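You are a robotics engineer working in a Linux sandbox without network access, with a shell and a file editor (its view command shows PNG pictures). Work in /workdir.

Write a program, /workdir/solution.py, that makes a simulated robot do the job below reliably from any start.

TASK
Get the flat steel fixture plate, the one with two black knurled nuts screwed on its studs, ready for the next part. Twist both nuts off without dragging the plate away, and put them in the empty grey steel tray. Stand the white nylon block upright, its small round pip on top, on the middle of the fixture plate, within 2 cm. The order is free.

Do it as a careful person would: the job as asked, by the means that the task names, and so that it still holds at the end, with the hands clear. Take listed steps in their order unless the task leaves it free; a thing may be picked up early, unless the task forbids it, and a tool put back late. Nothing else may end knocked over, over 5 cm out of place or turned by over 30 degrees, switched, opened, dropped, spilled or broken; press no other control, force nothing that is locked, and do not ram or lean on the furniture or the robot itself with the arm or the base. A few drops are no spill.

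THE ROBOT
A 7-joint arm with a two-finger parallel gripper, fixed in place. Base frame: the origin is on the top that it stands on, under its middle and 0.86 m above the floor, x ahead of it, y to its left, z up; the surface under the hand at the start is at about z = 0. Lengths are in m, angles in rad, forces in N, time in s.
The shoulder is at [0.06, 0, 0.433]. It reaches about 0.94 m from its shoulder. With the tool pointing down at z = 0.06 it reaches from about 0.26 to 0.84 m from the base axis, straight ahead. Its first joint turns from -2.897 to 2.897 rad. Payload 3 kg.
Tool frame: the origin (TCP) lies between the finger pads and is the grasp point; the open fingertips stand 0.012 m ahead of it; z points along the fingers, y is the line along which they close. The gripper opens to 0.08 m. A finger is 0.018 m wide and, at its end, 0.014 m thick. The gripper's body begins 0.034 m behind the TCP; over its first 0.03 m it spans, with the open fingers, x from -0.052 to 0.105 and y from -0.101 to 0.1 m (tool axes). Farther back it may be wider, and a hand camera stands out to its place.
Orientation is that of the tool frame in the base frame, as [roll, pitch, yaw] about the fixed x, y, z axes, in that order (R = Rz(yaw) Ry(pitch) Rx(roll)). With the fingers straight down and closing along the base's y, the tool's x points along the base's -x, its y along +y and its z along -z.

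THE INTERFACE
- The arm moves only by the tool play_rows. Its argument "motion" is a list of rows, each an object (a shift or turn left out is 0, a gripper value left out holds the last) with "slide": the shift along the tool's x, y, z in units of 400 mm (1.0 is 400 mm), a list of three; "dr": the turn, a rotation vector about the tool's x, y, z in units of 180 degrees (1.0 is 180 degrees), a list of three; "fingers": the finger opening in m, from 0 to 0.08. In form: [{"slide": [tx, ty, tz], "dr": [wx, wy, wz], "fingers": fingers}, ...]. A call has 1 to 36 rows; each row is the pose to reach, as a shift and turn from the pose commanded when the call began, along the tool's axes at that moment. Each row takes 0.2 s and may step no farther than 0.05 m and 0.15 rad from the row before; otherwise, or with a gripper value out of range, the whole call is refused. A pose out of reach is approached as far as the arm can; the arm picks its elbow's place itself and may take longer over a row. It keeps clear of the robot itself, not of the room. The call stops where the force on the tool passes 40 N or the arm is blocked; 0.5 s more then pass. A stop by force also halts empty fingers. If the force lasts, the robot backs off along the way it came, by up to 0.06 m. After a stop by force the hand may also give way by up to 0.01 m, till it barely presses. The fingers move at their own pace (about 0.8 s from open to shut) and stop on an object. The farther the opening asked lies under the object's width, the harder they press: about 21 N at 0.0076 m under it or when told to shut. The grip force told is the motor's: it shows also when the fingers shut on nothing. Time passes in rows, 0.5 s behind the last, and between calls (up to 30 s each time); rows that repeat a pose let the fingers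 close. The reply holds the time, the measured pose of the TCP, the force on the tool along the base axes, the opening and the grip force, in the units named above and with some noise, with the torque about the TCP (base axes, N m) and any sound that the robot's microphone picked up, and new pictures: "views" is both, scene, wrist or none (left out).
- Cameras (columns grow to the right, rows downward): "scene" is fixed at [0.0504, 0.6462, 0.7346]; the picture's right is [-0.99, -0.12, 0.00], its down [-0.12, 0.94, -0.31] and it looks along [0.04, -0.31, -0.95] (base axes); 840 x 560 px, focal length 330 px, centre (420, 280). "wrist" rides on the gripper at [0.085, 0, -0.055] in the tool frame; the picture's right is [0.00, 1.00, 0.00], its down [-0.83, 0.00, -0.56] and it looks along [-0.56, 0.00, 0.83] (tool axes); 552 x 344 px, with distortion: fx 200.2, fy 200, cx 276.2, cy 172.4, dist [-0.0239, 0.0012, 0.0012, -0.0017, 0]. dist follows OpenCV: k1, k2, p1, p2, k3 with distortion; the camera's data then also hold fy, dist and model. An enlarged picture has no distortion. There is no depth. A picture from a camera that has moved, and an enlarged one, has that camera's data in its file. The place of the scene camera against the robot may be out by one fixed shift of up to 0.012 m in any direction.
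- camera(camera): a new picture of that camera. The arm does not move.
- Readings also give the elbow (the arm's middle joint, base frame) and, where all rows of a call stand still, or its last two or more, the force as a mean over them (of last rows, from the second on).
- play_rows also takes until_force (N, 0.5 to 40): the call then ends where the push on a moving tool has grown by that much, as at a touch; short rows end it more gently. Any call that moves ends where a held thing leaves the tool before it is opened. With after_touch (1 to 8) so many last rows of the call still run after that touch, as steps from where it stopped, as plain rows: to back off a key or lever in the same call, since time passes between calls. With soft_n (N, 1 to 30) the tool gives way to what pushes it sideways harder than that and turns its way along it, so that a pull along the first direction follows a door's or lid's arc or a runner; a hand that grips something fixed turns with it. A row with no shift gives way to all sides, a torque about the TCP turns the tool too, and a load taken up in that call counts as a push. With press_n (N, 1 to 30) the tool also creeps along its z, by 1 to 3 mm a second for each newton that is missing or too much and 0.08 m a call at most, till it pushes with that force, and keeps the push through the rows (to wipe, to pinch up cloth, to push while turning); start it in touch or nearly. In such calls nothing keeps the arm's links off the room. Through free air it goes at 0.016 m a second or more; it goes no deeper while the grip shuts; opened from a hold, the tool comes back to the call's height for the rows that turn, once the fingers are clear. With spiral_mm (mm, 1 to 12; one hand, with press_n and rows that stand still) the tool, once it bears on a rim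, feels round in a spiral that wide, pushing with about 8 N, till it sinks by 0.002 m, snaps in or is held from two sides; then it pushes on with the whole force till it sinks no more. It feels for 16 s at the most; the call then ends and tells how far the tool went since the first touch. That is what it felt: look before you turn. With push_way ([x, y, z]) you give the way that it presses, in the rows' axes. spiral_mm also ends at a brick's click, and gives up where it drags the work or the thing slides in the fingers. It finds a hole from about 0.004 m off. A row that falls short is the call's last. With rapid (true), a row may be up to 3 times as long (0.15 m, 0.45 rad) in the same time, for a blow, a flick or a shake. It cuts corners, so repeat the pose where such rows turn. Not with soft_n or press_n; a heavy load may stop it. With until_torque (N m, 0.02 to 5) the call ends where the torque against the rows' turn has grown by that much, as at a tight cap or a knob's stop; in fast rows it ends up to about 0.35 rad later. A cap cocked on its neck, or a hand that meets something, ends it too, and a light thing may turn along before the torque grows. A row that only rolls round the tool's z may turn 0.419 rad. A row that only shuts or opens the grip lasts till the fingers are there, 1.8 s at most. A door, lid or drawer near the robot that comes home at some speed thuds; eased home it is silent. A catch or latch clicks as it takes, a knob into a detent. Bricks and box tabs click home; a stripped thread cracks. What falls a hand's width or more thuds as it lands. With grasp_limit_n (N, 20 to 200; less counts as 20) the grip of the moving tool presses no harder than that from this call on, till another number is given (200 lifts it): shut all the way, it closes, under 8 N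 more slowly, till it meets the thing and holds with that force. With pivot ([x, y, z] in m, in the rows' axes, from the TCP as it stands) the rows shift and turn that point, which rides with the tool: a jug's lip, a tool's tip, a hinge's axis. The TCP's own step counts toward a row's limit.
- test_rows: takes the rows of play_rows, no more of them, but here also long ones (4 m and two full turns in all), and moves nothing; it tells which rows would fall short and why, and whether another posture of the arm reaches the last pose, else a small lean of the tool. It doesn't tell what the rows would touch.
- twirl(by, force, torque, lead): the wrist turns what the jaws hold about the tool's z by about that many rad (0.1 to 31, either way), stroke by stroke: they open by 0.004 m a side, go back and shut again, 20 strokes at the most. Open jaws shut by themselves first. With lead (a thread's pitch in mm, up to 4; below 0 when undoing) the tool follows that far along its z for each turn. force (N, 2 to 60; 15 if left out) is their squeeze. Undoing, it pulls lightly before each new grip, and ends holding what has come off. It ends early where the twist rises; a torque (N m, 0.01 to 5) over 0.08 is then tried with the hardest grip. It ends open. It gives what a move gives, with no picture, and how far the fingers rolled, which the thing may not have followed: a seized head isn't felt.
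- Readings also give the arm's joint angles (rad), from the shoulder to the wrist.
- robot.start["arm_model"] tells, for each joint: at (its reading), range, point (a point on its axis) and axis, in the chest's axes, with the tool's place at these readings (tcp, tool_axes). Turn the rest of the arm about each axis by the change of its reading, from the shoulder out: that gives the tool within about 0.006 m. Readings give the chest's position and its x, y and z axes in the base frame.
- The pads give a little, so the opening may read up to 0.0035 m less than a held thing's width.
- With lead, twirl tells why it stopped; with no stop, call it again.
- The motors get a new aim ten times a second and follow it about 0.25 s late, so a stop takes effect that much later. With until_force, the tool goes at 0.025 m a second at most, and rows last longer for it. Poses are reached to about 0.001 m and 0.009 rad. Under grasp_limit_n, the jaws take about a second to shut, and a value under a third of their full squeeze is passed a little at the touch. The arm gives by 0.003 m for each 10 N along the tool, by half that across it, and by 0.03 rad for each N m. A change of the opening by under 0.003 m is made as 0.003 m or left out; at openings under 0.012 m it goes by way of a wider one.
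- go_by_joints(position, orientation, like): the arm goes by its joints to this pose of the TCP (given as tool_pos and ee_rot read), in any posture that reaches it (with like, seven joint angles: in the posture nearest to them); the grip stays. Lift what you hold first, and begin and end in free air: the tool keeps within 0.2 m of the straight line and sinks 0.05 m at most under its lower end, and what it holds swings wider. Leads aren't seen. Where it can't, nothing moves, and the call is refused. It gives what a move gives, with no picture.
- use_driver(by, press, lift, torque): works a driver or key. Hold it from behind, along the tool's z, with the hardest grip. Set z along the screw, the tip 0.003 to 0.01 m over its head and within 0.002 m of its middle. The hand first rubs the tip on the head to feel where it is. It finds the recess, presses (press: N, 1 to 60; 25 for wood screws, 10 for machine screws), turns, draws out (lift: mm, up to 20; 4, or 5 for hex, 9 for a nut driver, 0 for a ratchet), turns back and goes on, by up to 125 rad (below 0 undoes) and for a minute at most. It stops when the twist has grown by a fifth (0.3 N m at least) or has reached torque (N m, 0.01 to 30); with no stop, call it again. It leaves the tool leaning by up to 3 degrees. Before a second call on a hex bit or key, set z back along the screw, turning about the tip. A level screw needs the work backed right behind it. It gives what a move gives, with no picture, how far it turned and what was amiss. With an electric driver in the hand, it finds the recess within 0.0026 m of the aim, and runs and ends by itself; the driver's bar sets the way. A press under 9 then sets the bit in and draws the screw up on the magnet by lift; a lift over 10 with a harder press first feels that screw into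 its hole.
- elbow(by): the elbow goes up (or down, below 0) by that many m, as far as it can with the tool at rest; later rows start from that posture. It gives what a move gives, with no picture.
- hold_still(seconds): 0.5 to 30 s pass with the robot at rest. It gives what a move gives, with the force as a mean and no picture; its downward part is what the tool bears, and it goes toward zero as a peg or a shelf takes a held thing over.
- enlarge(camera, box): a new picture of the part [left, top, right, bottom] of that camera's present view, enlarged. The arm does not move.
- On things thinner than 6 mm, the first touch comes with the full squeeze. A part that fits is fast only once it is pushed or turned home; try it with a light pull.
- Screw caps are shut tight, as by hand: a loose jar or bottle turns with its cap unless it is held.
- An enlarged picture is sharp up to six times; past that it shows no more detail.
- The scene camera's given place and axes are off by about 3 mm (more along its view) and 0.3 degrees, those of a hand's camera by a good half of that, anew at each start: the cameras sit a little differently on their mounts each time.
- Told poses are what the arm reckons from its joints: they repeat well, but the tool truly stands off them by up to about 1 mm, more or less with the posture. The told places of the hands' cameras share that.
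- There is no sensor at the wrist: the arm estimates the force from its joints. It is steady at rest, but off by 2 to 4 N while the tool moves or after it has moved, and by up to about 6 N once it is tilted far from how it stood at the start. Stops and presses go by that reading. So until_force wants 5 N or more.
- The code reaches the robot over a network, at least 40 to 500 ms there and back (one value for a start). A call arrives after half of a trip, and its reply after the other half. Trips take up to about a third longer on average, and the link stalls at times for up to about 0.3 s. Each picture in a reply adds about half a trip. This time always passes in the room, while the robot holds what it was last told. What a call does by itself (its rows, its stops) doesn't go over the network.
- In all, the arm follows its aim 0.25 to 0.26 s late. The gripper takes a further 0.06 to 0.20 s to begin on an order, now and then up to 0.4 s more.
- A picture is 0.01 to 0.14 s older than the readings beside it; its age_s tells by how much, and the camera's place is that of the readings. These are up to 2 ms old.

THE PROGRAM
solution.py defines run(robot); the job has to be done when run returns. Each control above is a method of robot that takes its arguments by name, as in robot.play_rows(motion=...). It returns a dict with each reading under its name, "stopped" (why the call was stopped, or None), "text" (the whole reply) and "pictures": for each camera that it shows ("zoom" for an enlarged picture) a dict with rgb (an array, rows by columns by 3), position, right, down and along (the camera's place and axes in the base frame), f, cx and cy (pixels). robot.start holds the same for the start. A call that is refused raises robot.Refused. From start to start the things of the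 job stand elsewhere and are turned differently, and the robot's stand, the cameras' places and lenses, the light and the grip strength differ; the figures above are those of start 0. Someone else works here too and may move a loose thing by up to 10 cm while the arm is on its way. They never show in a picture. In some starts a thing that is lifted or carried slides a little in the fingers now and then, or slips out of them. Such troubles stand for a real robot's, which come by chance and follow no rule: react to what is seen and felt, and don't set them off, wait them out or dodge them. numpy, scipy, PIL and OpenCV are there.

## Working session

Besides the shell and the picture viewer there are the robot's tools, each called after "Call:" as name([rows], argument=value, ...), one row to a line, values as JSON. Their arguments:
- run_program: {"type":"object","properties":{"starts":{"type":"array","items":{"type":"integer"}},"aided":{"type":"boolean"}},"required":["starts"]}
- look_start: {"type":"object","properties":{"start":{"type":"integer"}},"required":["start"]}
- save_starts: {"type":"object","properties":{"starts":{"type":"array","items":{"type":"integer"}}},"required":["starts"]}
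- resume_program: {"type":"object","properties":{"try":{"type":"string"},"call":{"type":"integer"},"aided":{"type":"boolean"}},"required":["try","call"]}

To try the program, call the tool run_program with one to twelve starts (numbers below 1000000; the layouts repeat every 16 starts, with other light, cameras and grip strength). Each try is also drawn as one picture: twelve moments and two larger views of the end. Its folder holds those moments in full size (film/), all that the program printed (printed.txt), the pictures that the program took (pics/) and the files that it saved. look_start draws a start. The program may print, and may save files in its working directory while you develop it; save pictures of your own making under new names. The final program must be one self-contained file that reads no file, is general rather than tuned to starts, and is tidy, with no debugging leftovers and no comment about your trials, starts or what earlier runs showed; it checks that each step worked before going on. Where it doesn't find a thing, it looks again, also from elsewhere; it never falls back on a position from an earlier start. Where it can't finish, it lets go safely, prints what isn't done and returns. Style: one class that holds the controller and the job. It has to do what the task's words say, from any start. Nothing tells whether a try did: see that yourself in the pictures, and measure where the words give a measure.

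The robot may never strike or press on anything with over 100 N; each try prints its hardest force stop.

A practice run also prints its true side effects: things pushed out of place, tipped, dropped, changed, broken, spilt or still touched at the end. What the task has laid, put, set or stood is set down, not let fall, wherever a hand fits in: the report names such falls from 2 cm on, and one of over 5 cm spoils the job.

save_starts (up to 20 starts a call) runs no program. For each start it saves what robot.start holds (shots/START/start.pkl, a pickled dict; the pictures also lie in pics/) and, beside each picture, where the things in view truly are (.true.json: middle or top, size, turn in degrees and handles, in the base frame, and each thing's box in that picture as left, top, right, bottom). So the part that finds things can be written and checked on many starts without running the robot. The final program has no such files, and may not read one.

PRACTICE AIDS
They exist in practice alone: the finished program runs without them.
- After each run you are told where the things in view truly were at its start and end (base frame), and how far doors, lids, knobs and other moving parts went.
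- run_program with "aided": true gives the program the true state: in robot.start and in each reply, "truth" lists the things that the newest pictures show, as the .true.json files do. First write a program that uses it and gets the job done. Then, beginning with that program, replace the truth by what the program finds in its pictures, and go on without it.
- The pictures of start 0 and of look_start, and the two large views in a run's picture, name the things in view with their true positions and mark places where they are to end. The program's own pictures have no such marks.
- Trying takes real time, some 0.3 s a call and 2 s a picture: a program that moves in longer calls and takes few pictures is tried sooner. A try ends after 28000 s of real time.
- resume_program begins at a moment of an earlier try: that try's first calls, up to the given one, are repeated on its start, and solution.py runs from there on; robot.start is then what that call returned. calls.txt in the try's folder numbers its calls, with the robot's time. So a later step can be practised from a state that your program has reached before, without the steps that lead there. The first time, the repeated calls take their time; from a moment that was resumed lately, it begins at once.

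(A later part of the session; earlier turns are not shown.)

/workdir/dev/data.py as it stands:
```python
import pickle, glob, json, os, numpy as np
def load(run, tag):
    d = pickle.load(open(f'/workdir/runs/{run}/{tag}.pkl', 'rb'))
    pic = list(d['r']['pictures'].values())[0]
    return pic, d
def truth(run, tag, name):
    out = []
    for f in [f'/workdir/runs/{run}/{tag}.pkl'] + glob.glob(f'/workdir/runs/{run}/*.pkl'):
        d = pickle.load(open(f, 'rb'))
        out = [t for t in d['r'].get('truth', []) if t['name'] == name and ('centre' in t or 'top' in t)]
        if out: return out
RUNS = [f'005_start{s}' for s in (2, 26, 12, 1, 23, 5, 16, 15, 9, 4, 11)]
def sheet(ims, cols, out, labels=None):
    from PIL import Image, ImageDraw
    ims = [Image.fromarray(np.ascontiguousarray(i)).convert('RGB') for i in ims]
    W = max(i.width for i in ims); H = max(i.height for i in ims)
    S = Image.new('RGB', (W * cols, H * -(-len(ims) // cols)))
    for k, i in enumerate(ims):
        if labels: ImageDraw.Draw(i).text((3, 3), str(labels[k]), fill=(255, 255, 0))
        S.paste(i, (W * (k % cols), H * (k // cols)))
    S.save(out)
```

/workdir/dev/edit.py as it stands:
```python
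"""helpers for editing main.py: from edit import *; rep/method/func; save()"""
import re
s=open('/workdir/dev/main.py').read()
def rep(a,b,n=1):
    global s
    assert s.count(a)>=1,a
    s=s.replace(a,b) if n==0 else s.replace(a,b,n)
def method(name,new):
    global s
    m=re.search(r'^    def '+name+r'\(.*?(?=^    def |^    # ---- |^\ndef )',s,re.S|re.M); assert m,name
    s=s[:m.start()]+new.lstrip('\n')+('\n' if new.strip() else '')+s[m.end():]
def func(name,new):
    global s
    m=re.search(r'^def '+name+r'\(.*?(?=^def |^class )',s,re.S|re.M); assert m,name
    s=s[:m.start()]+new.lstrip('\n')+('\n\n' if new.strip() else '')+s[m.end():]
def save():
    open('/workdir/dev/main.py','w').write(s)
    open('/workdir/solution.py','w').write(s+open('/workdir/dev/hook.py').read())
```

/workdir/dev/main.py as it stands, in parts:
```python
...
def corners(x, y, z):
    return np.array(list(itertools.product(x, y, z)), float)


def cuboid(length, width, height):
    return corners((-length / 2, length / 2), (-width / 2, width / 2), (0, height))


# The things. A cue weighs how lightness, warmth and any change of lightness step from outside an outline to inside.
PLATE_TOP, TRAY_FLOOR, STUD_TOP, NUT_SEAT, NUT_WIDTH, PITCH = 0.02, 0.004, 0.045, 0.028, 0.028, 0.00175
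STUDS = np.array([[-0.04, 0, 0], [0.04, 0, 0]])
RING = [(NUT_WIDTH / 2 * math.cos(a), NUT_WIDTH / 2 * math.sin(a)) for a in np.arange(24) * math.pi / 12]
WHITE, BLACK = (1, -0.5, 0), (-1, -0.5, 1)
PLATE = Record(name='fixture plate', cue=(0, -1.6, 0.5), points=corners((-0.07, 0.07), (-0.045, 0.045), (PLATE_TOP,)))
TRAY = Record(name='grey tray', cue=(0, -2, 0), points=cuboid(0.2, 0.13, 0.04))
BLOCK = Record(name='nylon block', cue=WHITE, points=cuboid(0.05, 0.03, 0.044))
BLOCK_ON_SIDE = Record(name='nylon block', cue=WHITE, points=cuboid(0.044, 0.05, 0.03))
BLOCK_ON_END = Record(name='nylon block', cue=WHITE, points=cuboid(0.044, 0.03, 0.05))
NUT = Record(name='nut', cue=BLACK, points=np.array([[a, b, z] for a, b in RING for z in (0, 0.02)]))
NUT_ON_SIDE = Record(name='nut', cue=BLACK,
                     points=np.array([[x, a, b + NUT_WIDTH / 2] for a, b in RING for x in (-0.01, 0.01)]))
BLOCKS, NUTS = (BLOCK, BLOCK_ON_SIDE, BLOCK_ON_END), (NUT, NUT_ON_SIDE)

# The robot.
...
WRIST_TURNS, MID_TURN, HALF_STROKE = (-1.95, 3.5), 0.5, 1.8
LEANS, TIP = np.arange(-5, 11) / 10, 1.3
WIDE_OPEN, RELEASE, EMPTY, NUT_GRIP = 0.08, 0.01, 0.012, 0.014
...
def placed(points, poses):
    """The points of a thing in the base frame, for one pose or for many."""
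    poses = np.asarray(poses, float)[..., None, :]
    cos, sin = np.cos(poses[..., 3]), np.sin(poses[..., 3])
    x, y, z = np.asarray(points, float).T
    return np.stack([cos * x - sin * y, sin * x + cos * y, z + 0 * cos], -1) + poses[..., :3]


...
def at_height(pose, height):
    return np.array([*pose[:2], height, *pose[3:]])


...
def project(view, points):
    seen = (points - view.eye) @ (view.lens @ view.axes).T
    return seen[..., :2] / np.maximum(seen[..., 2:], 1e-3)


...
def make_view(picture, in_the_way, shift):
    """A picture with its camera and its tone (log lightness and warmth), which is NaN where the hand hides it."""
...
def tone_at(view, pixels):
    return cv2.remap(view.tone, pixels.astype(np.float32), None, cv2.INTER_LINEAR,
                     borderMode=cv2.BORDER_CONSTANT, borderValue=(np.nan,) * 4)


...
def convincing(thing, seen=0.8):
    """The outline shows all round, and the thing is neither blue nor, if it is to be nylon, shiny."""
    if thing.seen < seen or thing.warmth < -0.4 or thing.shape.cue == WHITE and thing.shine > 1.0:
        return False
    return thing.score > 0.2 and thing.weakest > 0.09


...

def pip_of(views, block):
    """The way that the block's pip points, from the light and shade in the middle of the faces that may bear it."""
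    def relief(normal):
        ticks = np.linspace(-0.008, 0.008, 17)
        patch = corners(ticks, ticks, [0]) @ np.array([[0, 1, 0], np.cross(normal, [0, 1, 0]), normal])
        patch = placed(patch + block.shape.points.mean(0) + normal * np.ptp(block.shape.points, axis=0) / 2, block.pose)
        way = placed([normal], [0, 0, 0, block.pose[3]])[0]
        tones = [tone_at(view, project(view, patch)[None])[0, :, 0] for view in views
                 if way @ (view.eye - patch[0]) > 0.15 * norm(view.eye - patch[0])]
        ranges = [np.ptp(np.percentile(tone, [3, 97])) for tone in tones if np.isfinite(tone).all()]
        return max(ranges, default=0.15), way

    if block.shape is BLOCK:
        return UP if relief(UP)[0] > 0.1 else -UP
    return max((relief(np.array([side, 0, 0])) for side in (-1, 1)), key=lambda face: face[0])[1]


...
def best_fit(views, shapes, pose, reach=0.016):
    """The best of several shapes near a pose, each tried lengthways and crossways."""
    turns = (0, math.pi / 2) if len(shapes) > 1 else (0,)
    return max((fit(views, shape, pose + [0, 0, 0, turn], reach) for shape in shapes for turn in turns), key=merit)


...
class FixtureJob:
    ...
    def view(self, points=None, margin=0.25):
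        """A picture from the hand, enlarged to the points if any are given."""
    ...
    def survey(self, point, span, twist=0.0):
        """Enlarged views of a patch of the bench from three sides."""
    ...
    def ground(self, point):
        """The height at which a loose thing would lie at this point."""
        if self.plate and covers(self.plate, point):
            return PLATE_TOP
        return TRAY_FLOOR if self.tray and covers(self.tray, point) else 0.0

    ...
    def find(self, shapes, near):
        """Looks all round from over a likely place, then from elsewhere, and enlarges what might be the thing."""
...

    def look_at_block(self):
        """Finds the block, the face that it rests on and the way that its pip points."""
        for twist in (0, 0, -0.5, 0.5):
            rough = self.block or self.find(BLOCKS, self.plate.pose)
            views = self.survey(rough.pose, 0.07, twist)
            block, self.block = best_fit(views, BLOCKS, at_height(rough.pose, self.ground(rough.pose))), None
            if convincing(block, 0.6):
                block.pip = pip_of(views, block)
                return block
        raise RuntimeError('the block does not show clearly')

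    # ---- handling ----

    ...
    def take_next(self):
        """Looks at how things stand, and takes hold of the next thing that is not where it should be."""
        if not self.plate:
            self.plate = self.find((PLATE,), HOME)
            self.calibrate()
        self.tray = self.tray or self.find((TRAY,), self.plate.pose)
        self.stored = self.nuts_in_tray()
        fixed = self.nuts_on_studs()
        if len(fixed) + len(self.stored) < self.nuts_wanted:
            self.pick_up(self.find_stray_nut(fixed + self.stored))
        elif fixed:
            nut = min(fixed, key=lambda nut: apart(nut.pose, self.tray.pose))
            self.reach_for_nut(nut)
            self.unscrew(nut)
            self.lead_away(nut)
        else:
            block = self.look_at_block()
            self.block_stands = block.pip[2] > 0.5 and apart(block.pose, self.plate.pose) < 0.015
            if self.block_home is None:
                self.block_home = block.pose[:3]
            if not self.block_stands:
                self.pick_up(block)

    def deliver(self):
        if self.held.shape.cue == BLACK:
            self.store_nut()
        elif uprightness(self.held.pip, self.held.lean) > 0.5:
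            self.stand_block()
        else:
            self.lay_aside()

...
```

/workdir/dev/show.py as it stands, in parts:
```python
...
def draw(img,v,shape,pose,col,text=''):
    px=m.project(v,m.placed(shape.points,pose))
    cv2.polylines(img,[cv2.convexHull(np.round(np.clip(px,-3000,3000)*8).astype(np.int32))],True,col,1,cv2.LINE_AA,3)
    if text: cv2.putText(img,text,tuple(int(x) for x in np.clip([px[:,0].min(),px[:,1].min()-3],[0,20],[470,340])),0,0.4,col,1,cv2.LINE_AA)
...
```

View /workdir/runs/021_start5008/film.png

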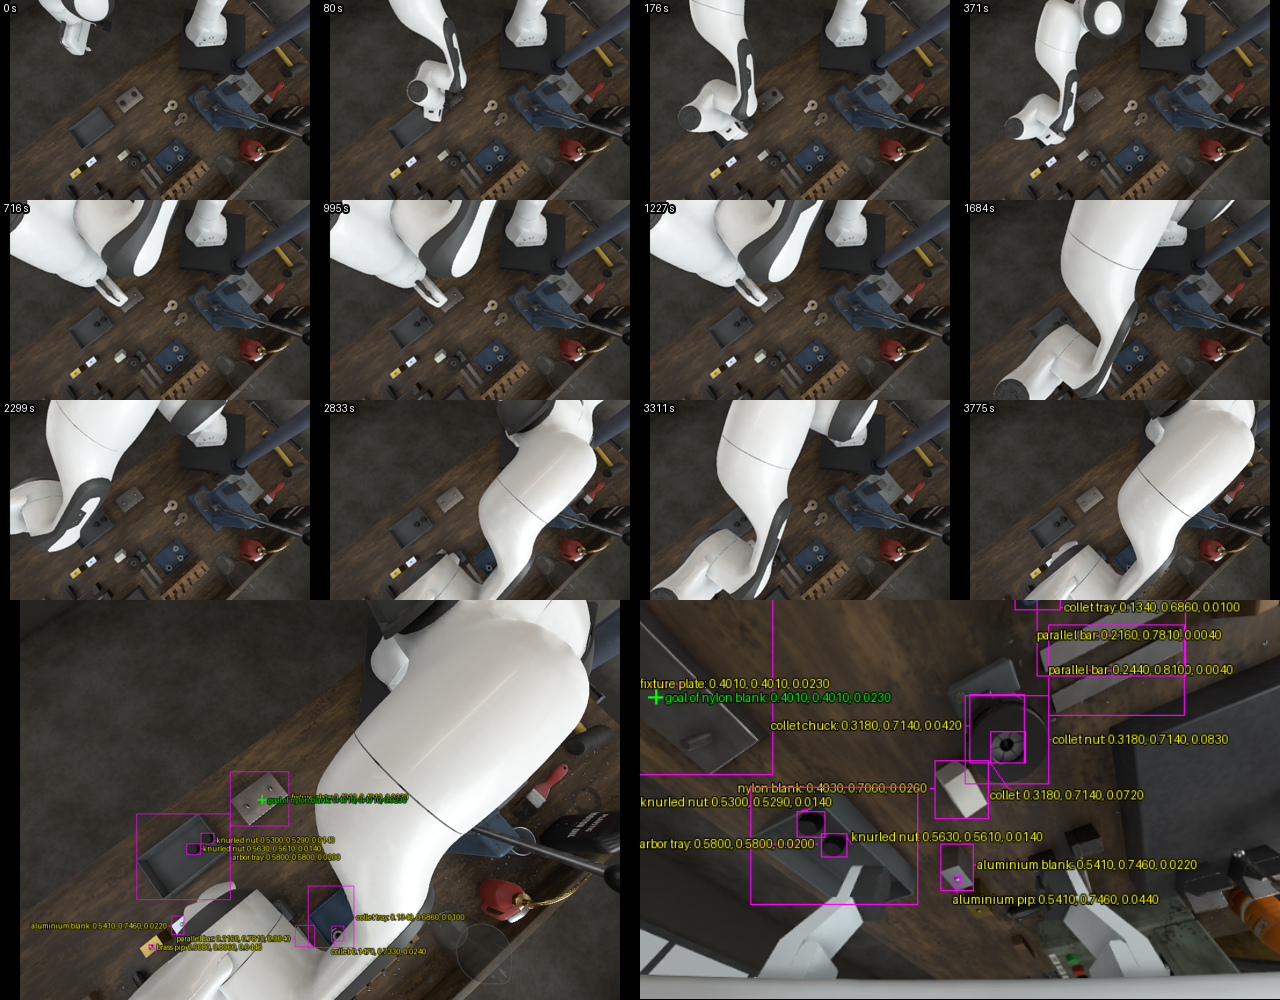

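```bash
cd /workdir; cd runs/021_start5008; ls pics | wc -l; ls pics | sed -n '100,130p' | tr '\n' ' '; sed -n '195,330p' calls.txt | cut -c1-110
```

```text
1972
1064_zoom.png 1066_zoom.json 1066_zoom.png 1068_zoom.json 1068_zoom.png 1070_zoom.json 1070_zoom.png 1072_zoom.json 1072_zoom.png 1074_zoom.json 1074_zoom.png 1076_zoom.json 1076_zoom.png 1078_zoom.json 1078_zoom.png 1080_zoom.json 1080_zoom.png 1083_zoom.json 1083_zoom.png 1084_zoom.json 1084_zoom.png 1086_zoom.json 1086_zoom.png 1087_zoom.json 1087_zoom.png 1089_zoom.json 1089_zoom.png 1091_zoom.json 1091_zoom.png 1093_zoom.json 1093_zoom.png 195 405.1 s enlarge
196 407.0 s enlarge
197 409.5 s play_rows
198 409.5 s enlarge
199 413.7 s play_rows
200 413.8 s enlarge
201 418.0 s play_rows
202 418.0 s enlarge
203 421.5 s play_rows
204 424.5 s play_rows
205 426.2 s play_rows
206 426.2 s enlarge
207 427.4 s play_rows
208 427.4 s enlarge
209 429.2 s play_rows
210 429.2 s enlarge
211 430.2 s play_rows
212 430.3 s enlarge
213 432.1 s play_rows
214 432.1 s enlarge
215 437.2 s play_rows
216 440.3 s play_rows
217 444.3 s play_rows
218 444.3 s enlarge
219 445.1 s play_rows
220 449.7 s play_rows
221 451.4 s play_rows
222 453.9 s play_rows
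223 455.2 s play_rows
224 456.0 s play_rows
225 456.9 s play_rows
226 459.9 s play_rows
227 463.3 s play_rows
228 463.3 s enlarge
229 466.1 s play_rows
230 466.2 s enlarge
231 470.4 s play_rows
232 470.5 s enlarge
233 474.7 s play_rows
234 474.7 s enlarge
235 482.1 s play_rows
236 482.2 s enlarge
237 485.4 s play_rows
238 487.0 s go_by_joints
239 487.0 s enlarge
240 488.8 s enlarge
241 491.2 s play_rows
242 491.3 s enlarge
243 495.5 s play_rows
244 495.6 s enlarge
245 499.8 s play_rows
246 499.9 s enlarge
247 503.3 s play_rows
248 506.3 s play_rows
249 507.2 s play_rows
250 507.3 s enlarge
251 508.3 s play_rows
252 508.3 s enlarge
253 509.3 s play_rows
254 509.4 s enlarge
255 511.1 s play_rows
256 511.2 s enlarge
257 512.2 s play_rows
258 512.2 s enlarge
259 517.2 s play_rows
260 520.8 s play_rows
261 525.0 s play_rows
262 525.0 s enlarge
263 525.8 s play_rows
264 530.4 s play_rows
265 532.0 s play_rows
266 534.6 s play_rows
267 535.8 s play_rows
268 537.0 s play_rows
269 537.7 s play_rows
270 538.9 s play_rows
271 542.8 s play_rows
272 546.6 s play_rows
273 546.6 s enlarge
274 549.5 s play_rows
275 549.5 s enlarge
276 553.7 s play_rows
277 553.8 s enlarge
278 558.0 s play_rows
279 558.0 s enlarge
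280 565.4 s play_rows
281 565.4 s enlarge
282 568.6 s play_rows
283 568.7 s enlarge
284 570.5 s enlarge
285 573.7 s play_rows
286 575.2 s go_by_joints
287 575.3 s enlarge
288 577.2 s enlarge
289 580.8 s play_rows
290 580.8 s enlarge
291 585.0 s play_rows
292 585.1 s enlarge
293 589.3 s play_rows
294 589.3 s enlarge
295 592.8 s play_rows
296 594.4 s go_by_joints
297 594.5 s enlarge
298 596.3 s enlarge
299 599.6 s play_rows
300 599.7 s enlarge
301 601.6 s enlarge
302 605.8 s play_rows
303 605.9 s enlarge
304 610.1 s play_rows
305 610.1 s enlarge
306 614.5 s play_rows
307 614.5 s enlarge
308 618.0 s play_rows
309 618.0 s enlarge
310 620.0 s enlarge
311 620.2 s enlarge
312 623.5 s play_rows
313 623.6 s enlarge
314 625.7 s enlarge
315 629.2 s play_rows
316 629.2 s enlarge
317 633.5 s play_rows
318 633.5 s enlarge
319 637.7 s play_rows
320 637.8 s enlarge
321 641.3 s play_rows
322 643.5 s go_by_joints
323 643.6 s enlarge
324 645.6 s enlarge
325 648.9 s play_rows
326 648.9 s enlarge
327 650.7 s enlarge
328 655.0 s play_rows
329 655.0 s enlarge
330 659.2 s play_rows
```

```bash
cd /workdir/runs/021_start5008/pics; cat /workdir/dev/sheet.py | head -20; python /workdir/dev/sheet.py /workdir/view/a.png 4 287_zoom.png 288_zoom.png 290_zoom.png 292_zoom.png 294_zoom.png 297_zoom.png 298_zoom.png 300_zoom.png 301_zoom.png 303_zoom.png 305_zoom.png 307_zoom.png; cat 290_zoom.json; cat /workdir/dev/show.py
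```

```text
import sys, numpy as np
from PIL import Image, ImageDraw
out, cols = sys.argv[1], int(sys.argv[2])
ims=[Image.open(f).convert('RGB') for f in sys.argv[3:]]
W=max(i.width for i in ims); H=max(i.height for i in ims)
rows=-(-len(ims)//cols)
S=Image.new('RGB',(W*cols,H*rows))
for k,(i,f) in enumerate(zip(ims,sys.argv[3:])):
    ImageDraw.Draw(i).text((3,3),f[-28:],fill=(255,255,0))
    S.paste(i,(W*(k%cols),H*(k//cols)))
S.save(out); print([i.size for i in ims])
"""show.py run v1 v2 ... : views with their best fits -> view/a.png"""
import sys, pickle, numpy as np, cv2
sys.path.insert(0,'/workdir/dev')
import main as m
from data import sheet
def getview(run,n):
    v=m.make_view(*pickle.load(open(f'/workdir/runs/{run}/v{n:03d}.pkl','rb'))); v.n=n; return v
def fits(run):
    return pickle.load(open(f'/workdir/runs/{run}/fits.pkl','rb'))[0]
def draw(img,v,shape,pose,col,text=''):
    px=m.project(v,m.placed(shape.points,pose))
    cv2.polylines(img,[cv2.convexHull(np.round(np.clip(px,-3000,3000)*8).astype(np.int32))],True,col,1,cv2.LINE_AA,3)
    if text: cv2.putText(img,text,tuple(int(x) for x in np.clip([px[:,0].min(),px[:,1].min()-3],[0,20],[470,340])),0,0.4,col,1,cv2.LINE_AA)
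def picture(run,n,gain=1.3):
    v=getview(run,n); img=np.clip(v.rgb*gain,0,255).astype(np.uint8)
    edge=cv2.morphologyEx(v.hidden.astype(np.uint8),cv2.MORPH_GRADIENT,np.ones((2,2),np.uint8))>0; img[edge]=(90,90,255)
    done=[]
    for ns,name,pose,s,w,*_ in sorted([f for f in fits(run) if n in f[0]],key=lambda f:-(f[3]+f[4])):
        if len(done)<4 and all(np.linalg.norm(pose[:2]-p[:2])>.02 or name[:3]!=k[:3] for k,p in done):
            done.append((name,pose)); draw(img,v,getattr(m,name),pose,(0,255,0) if w>.09 else (255,80,80),f'{name.replace("_ON_","")[:6]} {s:.2f}/{w:.2f}')
    return img
if __name__=='__main__':
    ims=[];lab=[];run=None
    for a in sys.argv[1:]:
        if 'start' in a: run=a
        else: ims.append(picture(run,int(a))); lab.append(f'{run} v{a}')
    sheet(ims,min(3,len(ims)),'/workdir/view/a.png',lab)Traceback (most recent call last):
  File "/workdir/dev/sheet.py", line 4, in <module>
    ims=[Image.open(f).convert('RGB') for f in sys.argv[3:]]
         ~~~~~~~~~~^^^
    fp = builtins.open(filename, "rb")
FileNotFoundError: [Errno 2] No such file or directory: '288_zoom.png'
cat: 290_zoom.json: No such file or directory
```

View /workdir/view/a.png

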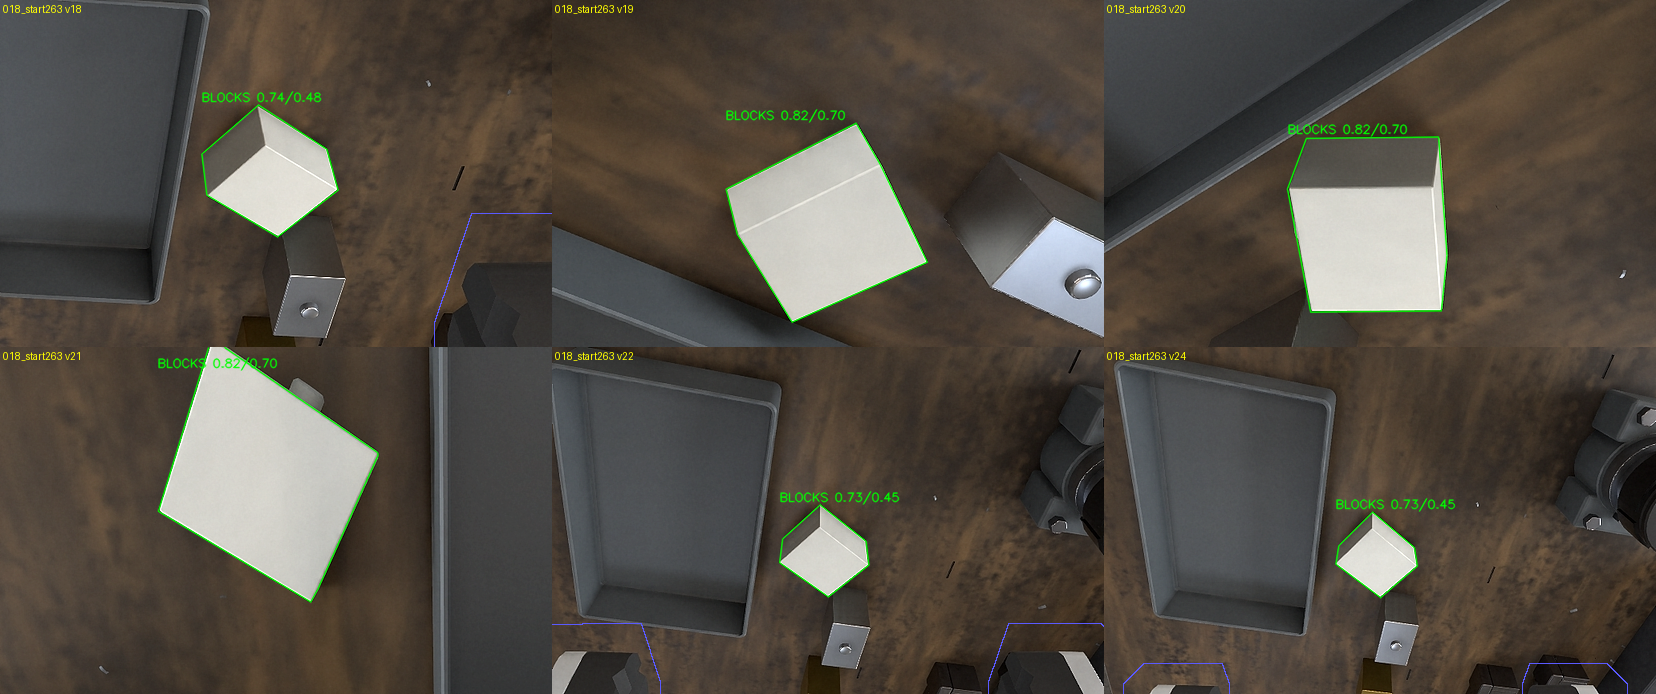

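```bash
cd /workdir/runs/021_start5008/pics; F=$(ls *_zoom.png | sort -n | awk -F_ '$1>=284 && $1<=308'); echo $F; python /workdir/dev/sheet.py /workdir/view/b.png 4 $(echo $F | cut -d' ' -f2-13); cat $(echo $F | cut -d' ' -f4 | sed s/png/json/)
```

```text
285_zoom.png 287_zoom.png 291_zoom.png 293_zoom.png 295_zoom.png 297_zoom.png 299_zoom.png 304_zoom.png
[(552, 347), (552, 347), (552, 347), (552, 347), (552, 347), (552, 347), (552, 347)]
{"position": [0.3816, 0.5531, 0.3065], "right": [-0.902, 0.4317, 0.0002], "down": [0.3575, 0.7468, 0.5609], "along": [0.2419, 0.506, -0.8279], "f": 373.8, "cx": 195.3, "cy": 251.6, "age_s": 0.03}
```

View /workdir/view/b.png

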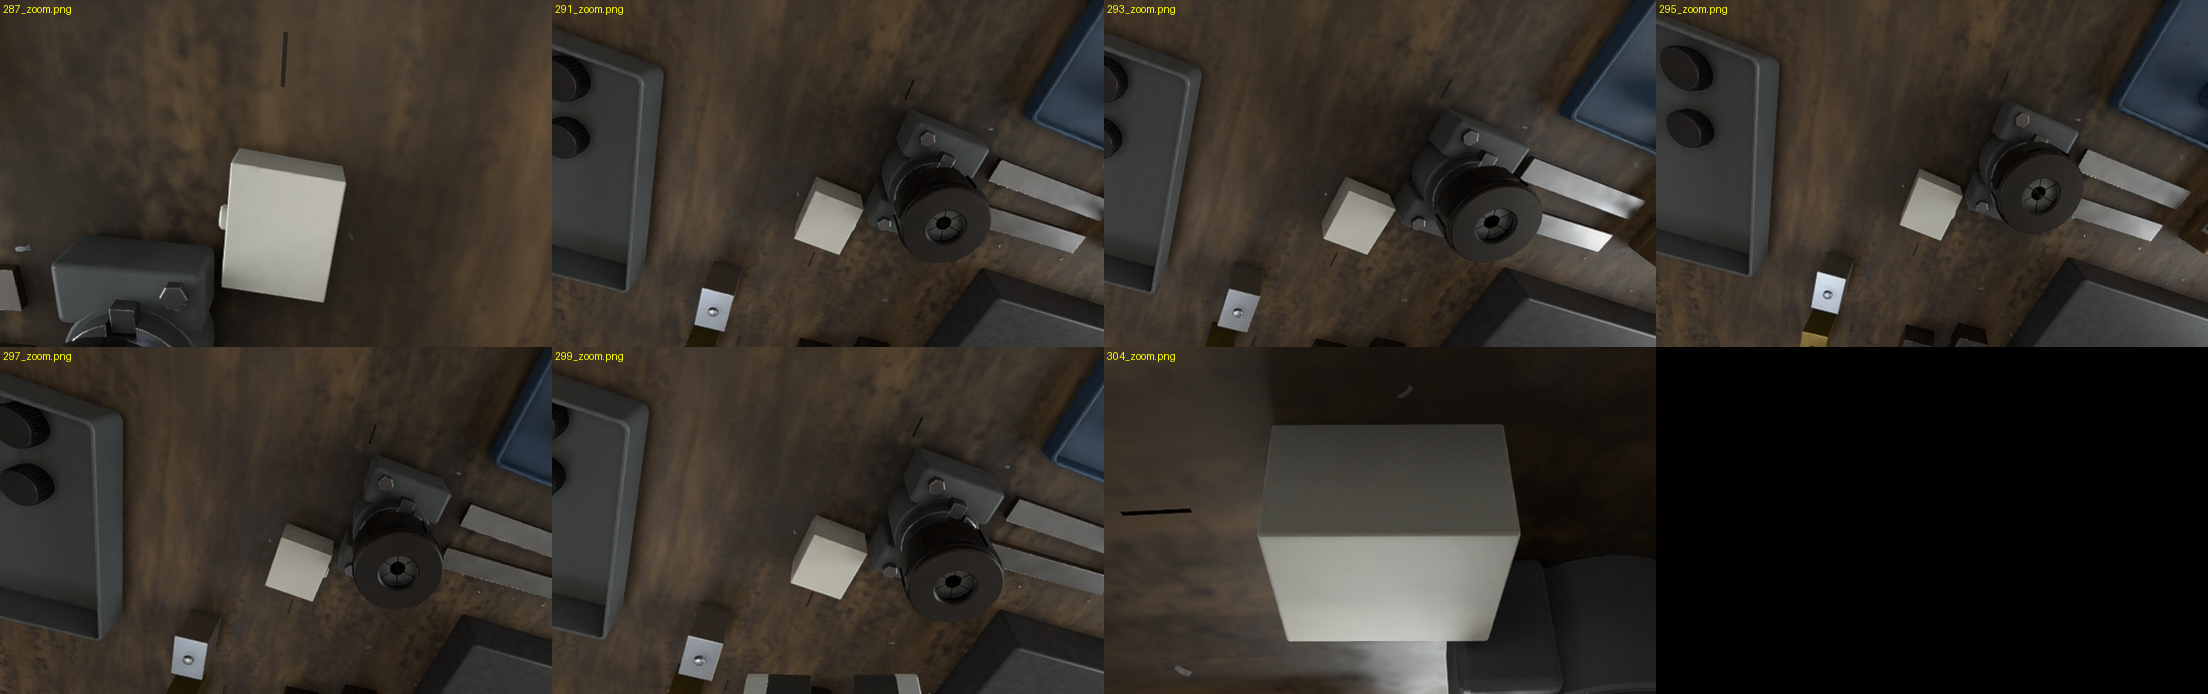

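```bash
cd /workdir/runs/021_start5008/pics; F=$(ls *_zoom.png | sort -n | awk -F_ '$1>=330 && $1<=380'); echo $F; python /workdir/dev/sheet.py /workdir/view/b.png 4 $(echo $F | cut -d' ' -f1-16)
```

```text
330_zoom.png 331_zoom.png 334_zoom.png 336_zoom.png 338_zoom.png 341_zoom.png 342_zoom.png 344_zoom.png 345_zoom.png 347_zoom.png 350_zoom.png 352_zoom.png 354_zoom.png 355_zoom.png 356_zoom.png 358_zoom.png 359_zoom.png 361_zoom.png 363_zoom.png 365_zoom.png 369_zoom.png 370_zoom.png 372_zoom.png 373_zoom.png 375_zoom.png 377_zoom.png 379_zoom.png
[(552, 347), (552, 347), (552, 347), (552, 347), (552, 347), (552, 347), (552, 347), (552, 347), (552, 347), (552, 347), (552, 347), (552, 347), (552, 347), (552, 347), (552, 347), (552, 347)]
```

View /workdir/view/b.png

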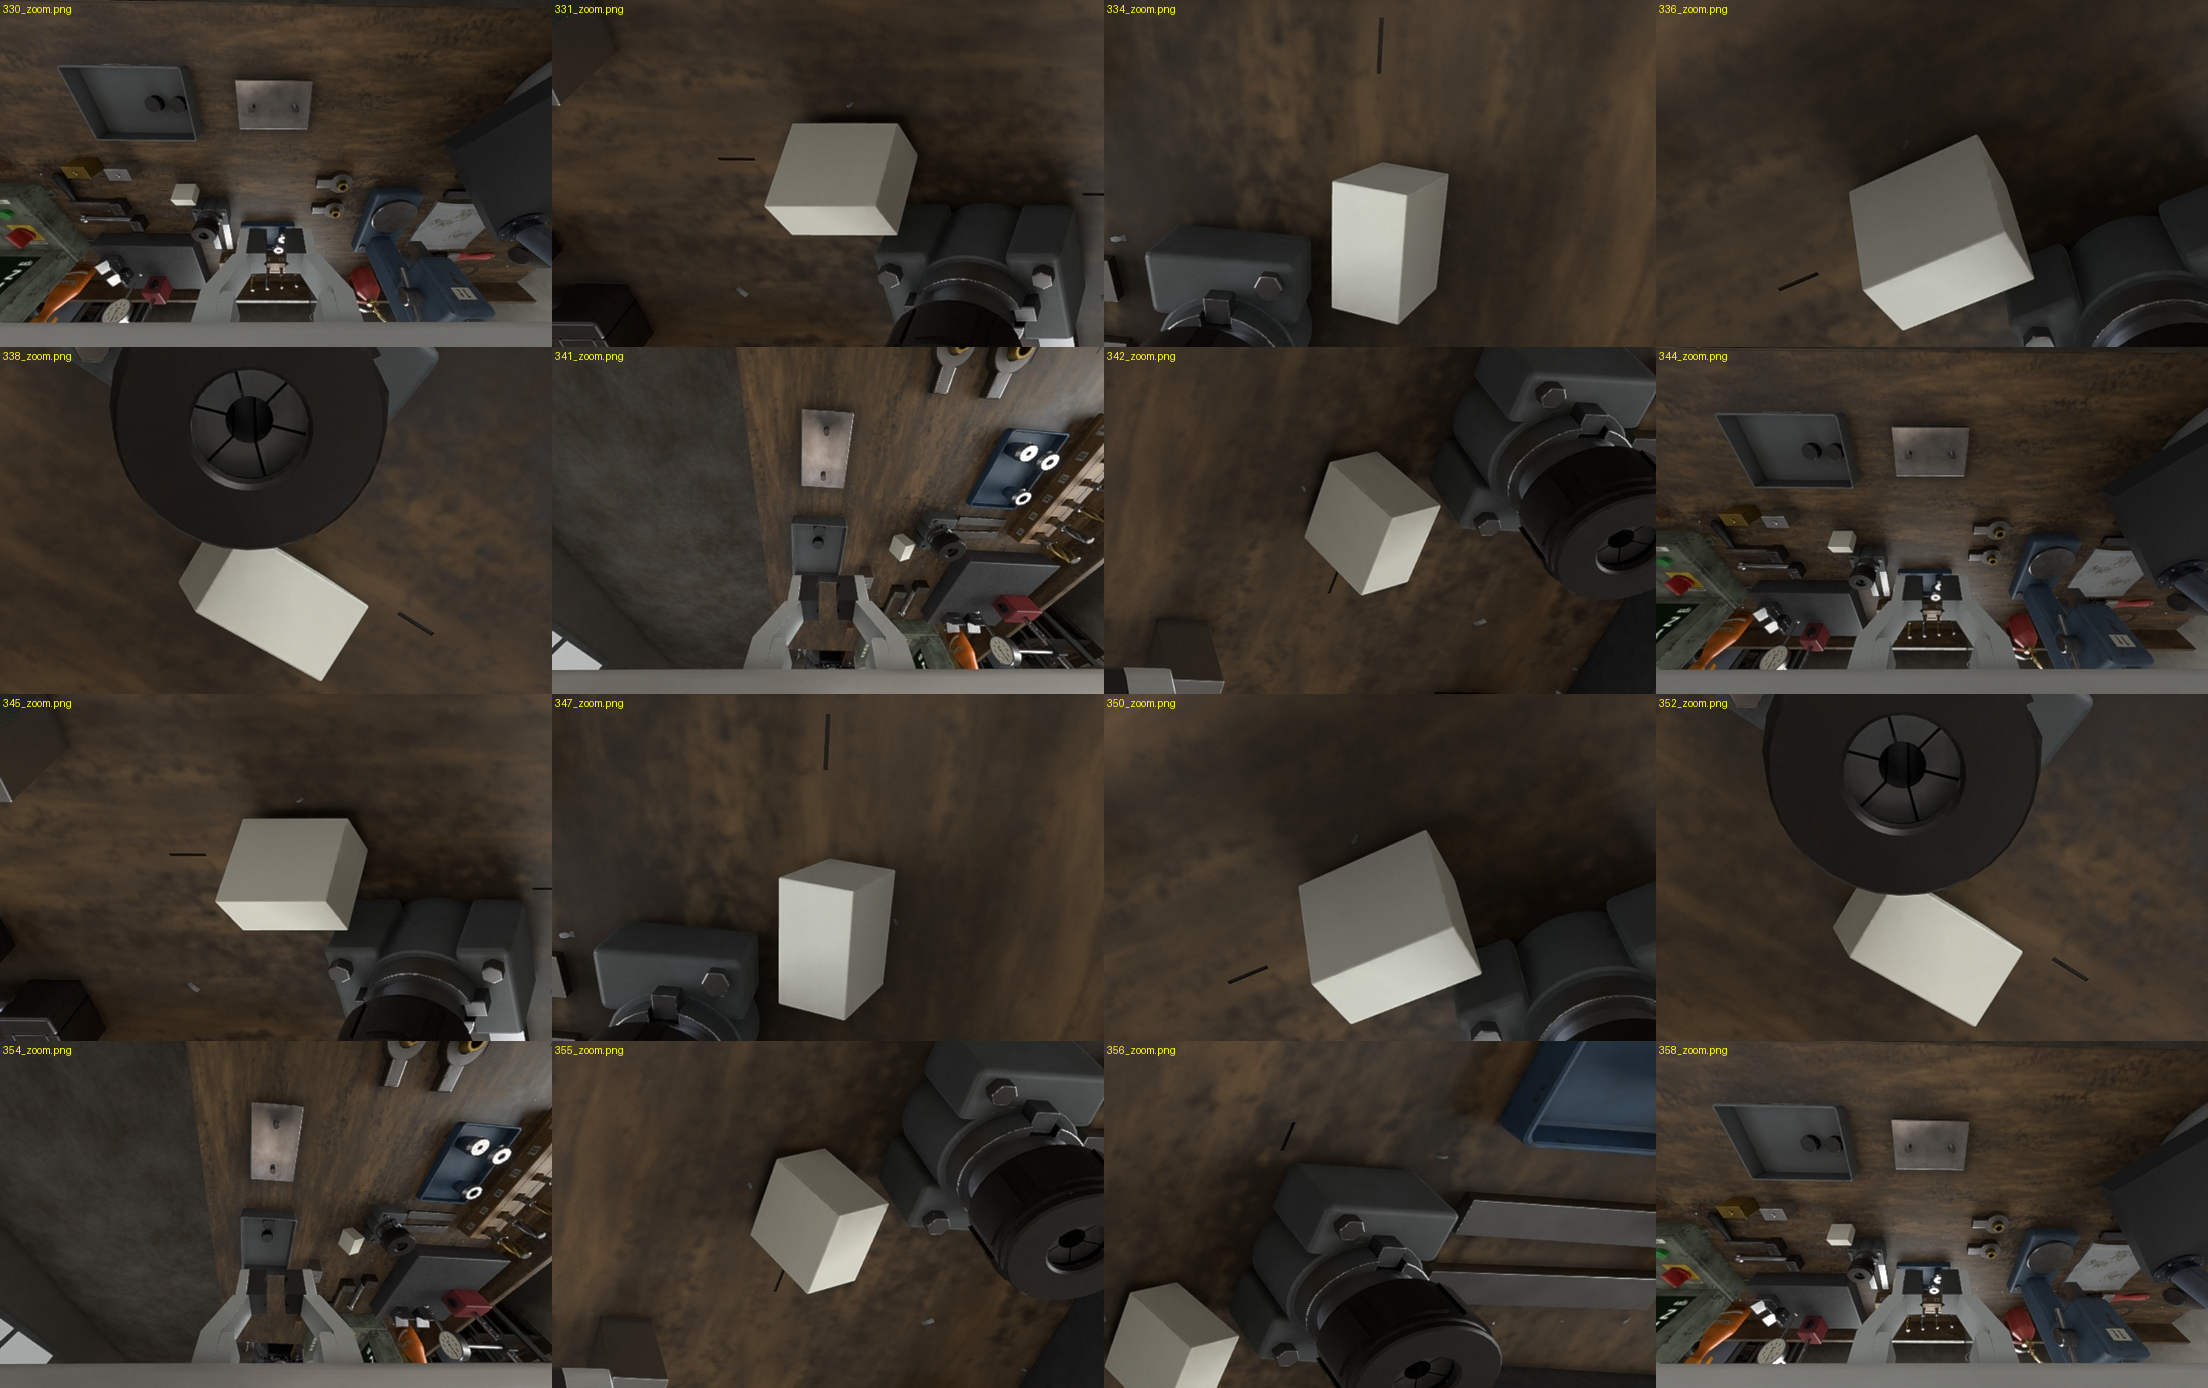

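```bash
cd /workdir/dev; cat > e21.py <<'E'
from edit import *
rep('''def cuboid(length, width, height):
    return corners((-length / 2, length / 2), (-width / 2, width / 2), (0, height))
''','''def block_turned(about_x, about_y):
    """The shape of the block when it has turned over so far; its pip lies along the third axis of its frame."""
    frame = Rotation.from_euler('xy', [about_x, about_y]).as_matrix()
    points = corners((-0.025, 0.025), (-0.015, 0.015), (-BLOCK_HEIGHT / 2, BLOCK_HEIGHT / 2)) @ frame.T
    return Record(name='nylon block', cue=WHITE, points=points - [0, 0, points[:, 2].min()], frame=frame)
''')
rep('''PLATE_TOP, TRAY_FLOOR, STUD_TOP, NUT_SEAT, NUT_WIDTH, PITCH = 0.02, 0.004, 0.045, 0.028, 0.028, 0.00175
''','''PLATE_TOP, TRAY_FLOOR, STUD_TOP, BLOCK_HEIGHT = 0.02, 0.004, 0.045, 0.044
NUT_SEAT, NUT_WIDTH, PITCH = 0.028, 0.028, 0.00175
''')
rep('''points=cuboid(0.2, 0.13, 0.04))
BLOCK = Record(name='nylon block', cue=WHITE, points=cuboid(0.05, 0.03, 0.044))
BLOCK_ON_SIDE = Record(name='nylon block', cue=WHITE, points=cuboid(0.044, 0.05, 0.03))
BLOCK_ON_END = Record(name='nylon block', cue=WHITE, points=cuboid(0.044, 0.03, 0.05))
''','''points=corners((-0.1, 0.1), (-0.065, 0.065), (0, 0.04)))
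''')
rep('''BLOCKS, NUTS = (BLOCK, BLOCK_ON_SIDE, BLOCK_ON_END), (NUT, NUT_ON_SIDE)
''','''NUTS = (NUT, NUT_ON_SIDE)
BLOCKS = (block_turned(0, 0), block_turned(math.pi / 2, 0), block_turned(0, math.pi / 2))
LEANING_BLOCKS = tuple(block_turned(*angles) for tilt in np.arange(-7, 8) * math.pi / 16 if tilt
                       for angles in ((tilt, 0), (0, tilt), (math.pi / 2, tilt)))
''')
func('pip_of','''
def pip_of(views, block):
    """The way that the block's pip points, from the light and shade in the middle of the faces that may bear it."""
    def relief(side):
        ticks, frame = np.linspace(-0.008, 0.008, 17), block.shape.frame
        patch = corners(ticks, ticks, [side * BLOCK_HEIGHT / 2]) @ frame.T + block.shape.points.mean(0)
        patch, way = placed(patch, block.pose), placed([side * frame[:, 2]], [0, 0, 0, block.pose[3]])[0]
        tones = [tone_at(view, project(view, patch)[None])[0, :, 0] for view in views
                 if way @ (view.eye - patch[0]) > 0.15 * norm(view.eye - patch[0])]
        ranges = [np.ptp(np.percentile(tone, [3, 97])) for tone in tones if np.isfinite(tone).all()]
        return max(ranges, default=0.1 if way[2] < -0.5 else 0.15), way

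    return max(map(relief, (1, -1)), key=lambda face: face[0])[1]
''')
method('look_at_block','''
    def look_at_block(self):
        """Finds the block, how it rests and the way that its pip points."""
        for twist, leaning in ((0, ()), (0, ()), (-0.5, LEANING_BLOCKS), (0.5, LEANING_BLOCKS)):
            rough, self.block = self.block or self.find(BLOCKS, self.plate.pose), None
            views = self.survey(rough.pose, 0.07, twist)
            block = best_fit(views, BLOCKS + leaning, at_height(rough.pose, self.ground(rough.pose)))
            if convincing(block, 0.6):
                block.pip = pip_of(views, block)
                return block
        raise RuntimeError('the block does not show clearly')
''')
rep("block.pip[2] > 0.5 and apart","block.pip[2] > UPRIGHT and apart")
rep("self.held.lean) > 0.5:","self.held.lean) > UPRIGHT:")
rep("LEANS, TIP = np.arange(-5, 11) / 10, 1.3","LEANS, TIP, UPRIGHT = np.arange(-5, 11) / 10, 1.3, 0.99")
save()
E
python e21.py; grep -n "cuboid\|BLOCK\b\|BLOCK_ON" main.py
cat > t21.py <<'E'
import sys,json,glob,time,numpy as np,cv2
sys.path.insert(0,'/workdir/dev')
import main as m
from PIL import Image
from data import sheet
from show import draw
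D='/workdir/runs/021_start5008/pics/'
def V(n):
    p=json.load(open(f'{D}{n}_zoom.json')); p['rgb']=np.array(Image.open(f'{D}{n}_zoom.png').convert('RGB'))
    far=np.array(p['position'])+np.array(p['along'])+20*np.array(p['right'])
    return m.make_view(p,[np.array([far]*3)],np.zeros(3))
ns=sorted(int(f.split('/')[-1].split('_')[0]) for f in glob.glob(D+'*_zoom.png'))
print([n for n in ns if 330<n<420])
ims=[]
for g in eval(sys.argv[1]):
    vs=[V(n) for n in g]
    for shapes in (m.BLOCKS,m.BLOCKS+m.LEANING_BLOCKS):
        t=time.time(); b=m.best_fit(vs,shapes,np.array([.408,.70,0,.7]))
        print(g,np.round(b.pose,4),f'{b.score:.2f}/{b.weakest:.2f} shine {b.shine:.2f}',m.convincing(b,.6),'axis',b.shape.frame[:,2].round(2),'pip',m.pip_of(vs,b).round(2),f'{time.time()-t:.1f}s')
    for v in vs:
        img=v.rgb.copy(); draw(img,v,b.shape,b.pose,(0,255,0)); ims.append(img)
sheet(ims,3,'/workdir/view/a.png',['']*len(ims))
E
python t21.py "[(334,336,338),(361,363,365),(375,377,379)]"
```

```text
[331, 334, 336, 338, 341, 342, 344, 345, 347, 350, 352, 354, 355, 356, 358, 359, 361, 363, 365, 369, 370, 372, 373, 375, 377, 379, 382, 384, 386, 389, 391, 393, 394, 396, 397, 399, 401, 403, 406, 407, 410, 411, 413, 415, 417]
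(334, 336, 338) [0.3977 0.7071 0.     0.7   ] 0.39/-0.02 shine 0.69 False axis [1. 0. 0.] pip [-0.76 -0.64 -0.  ] 0.3s
(334, 336, 338) [0.4009 0.7027 0.     2.3604] 0.43/-0.06 shine 0.72 False axis [-0. -1.  0.] pip [-0.7  -0.71 -0.  ] 4.1s
(361, 363, 365) [0.4011 0.7097 0.     0.7   ] 0.35/-0.02 shine 0.80 False axis [1. 0. 0.] pip [0.76 0.64 0.  ] 0.3s
(361, 363, 365) [0.403  0.7042 0.     2.3604] 0.47/0.08 shine 0.73 False axis [-0. -1.  0.] pip [-0.7  -0.71 -0.  ] 4.0s
(375, 377, 379) [0.3989 0.7064 0.     0.8646] 0.35/-0.09 shine 0.72 False axis [0. 0. 1.] pip [0. 0. 1.] 0.3s
(375, 377, 379) [0.4008 0.7053 0.     0.8529] 0.46/0.00 shine 0.74 False axis [0.   0.2  0.98] pip [-0.15  0.13  0.98] 4.4s
```

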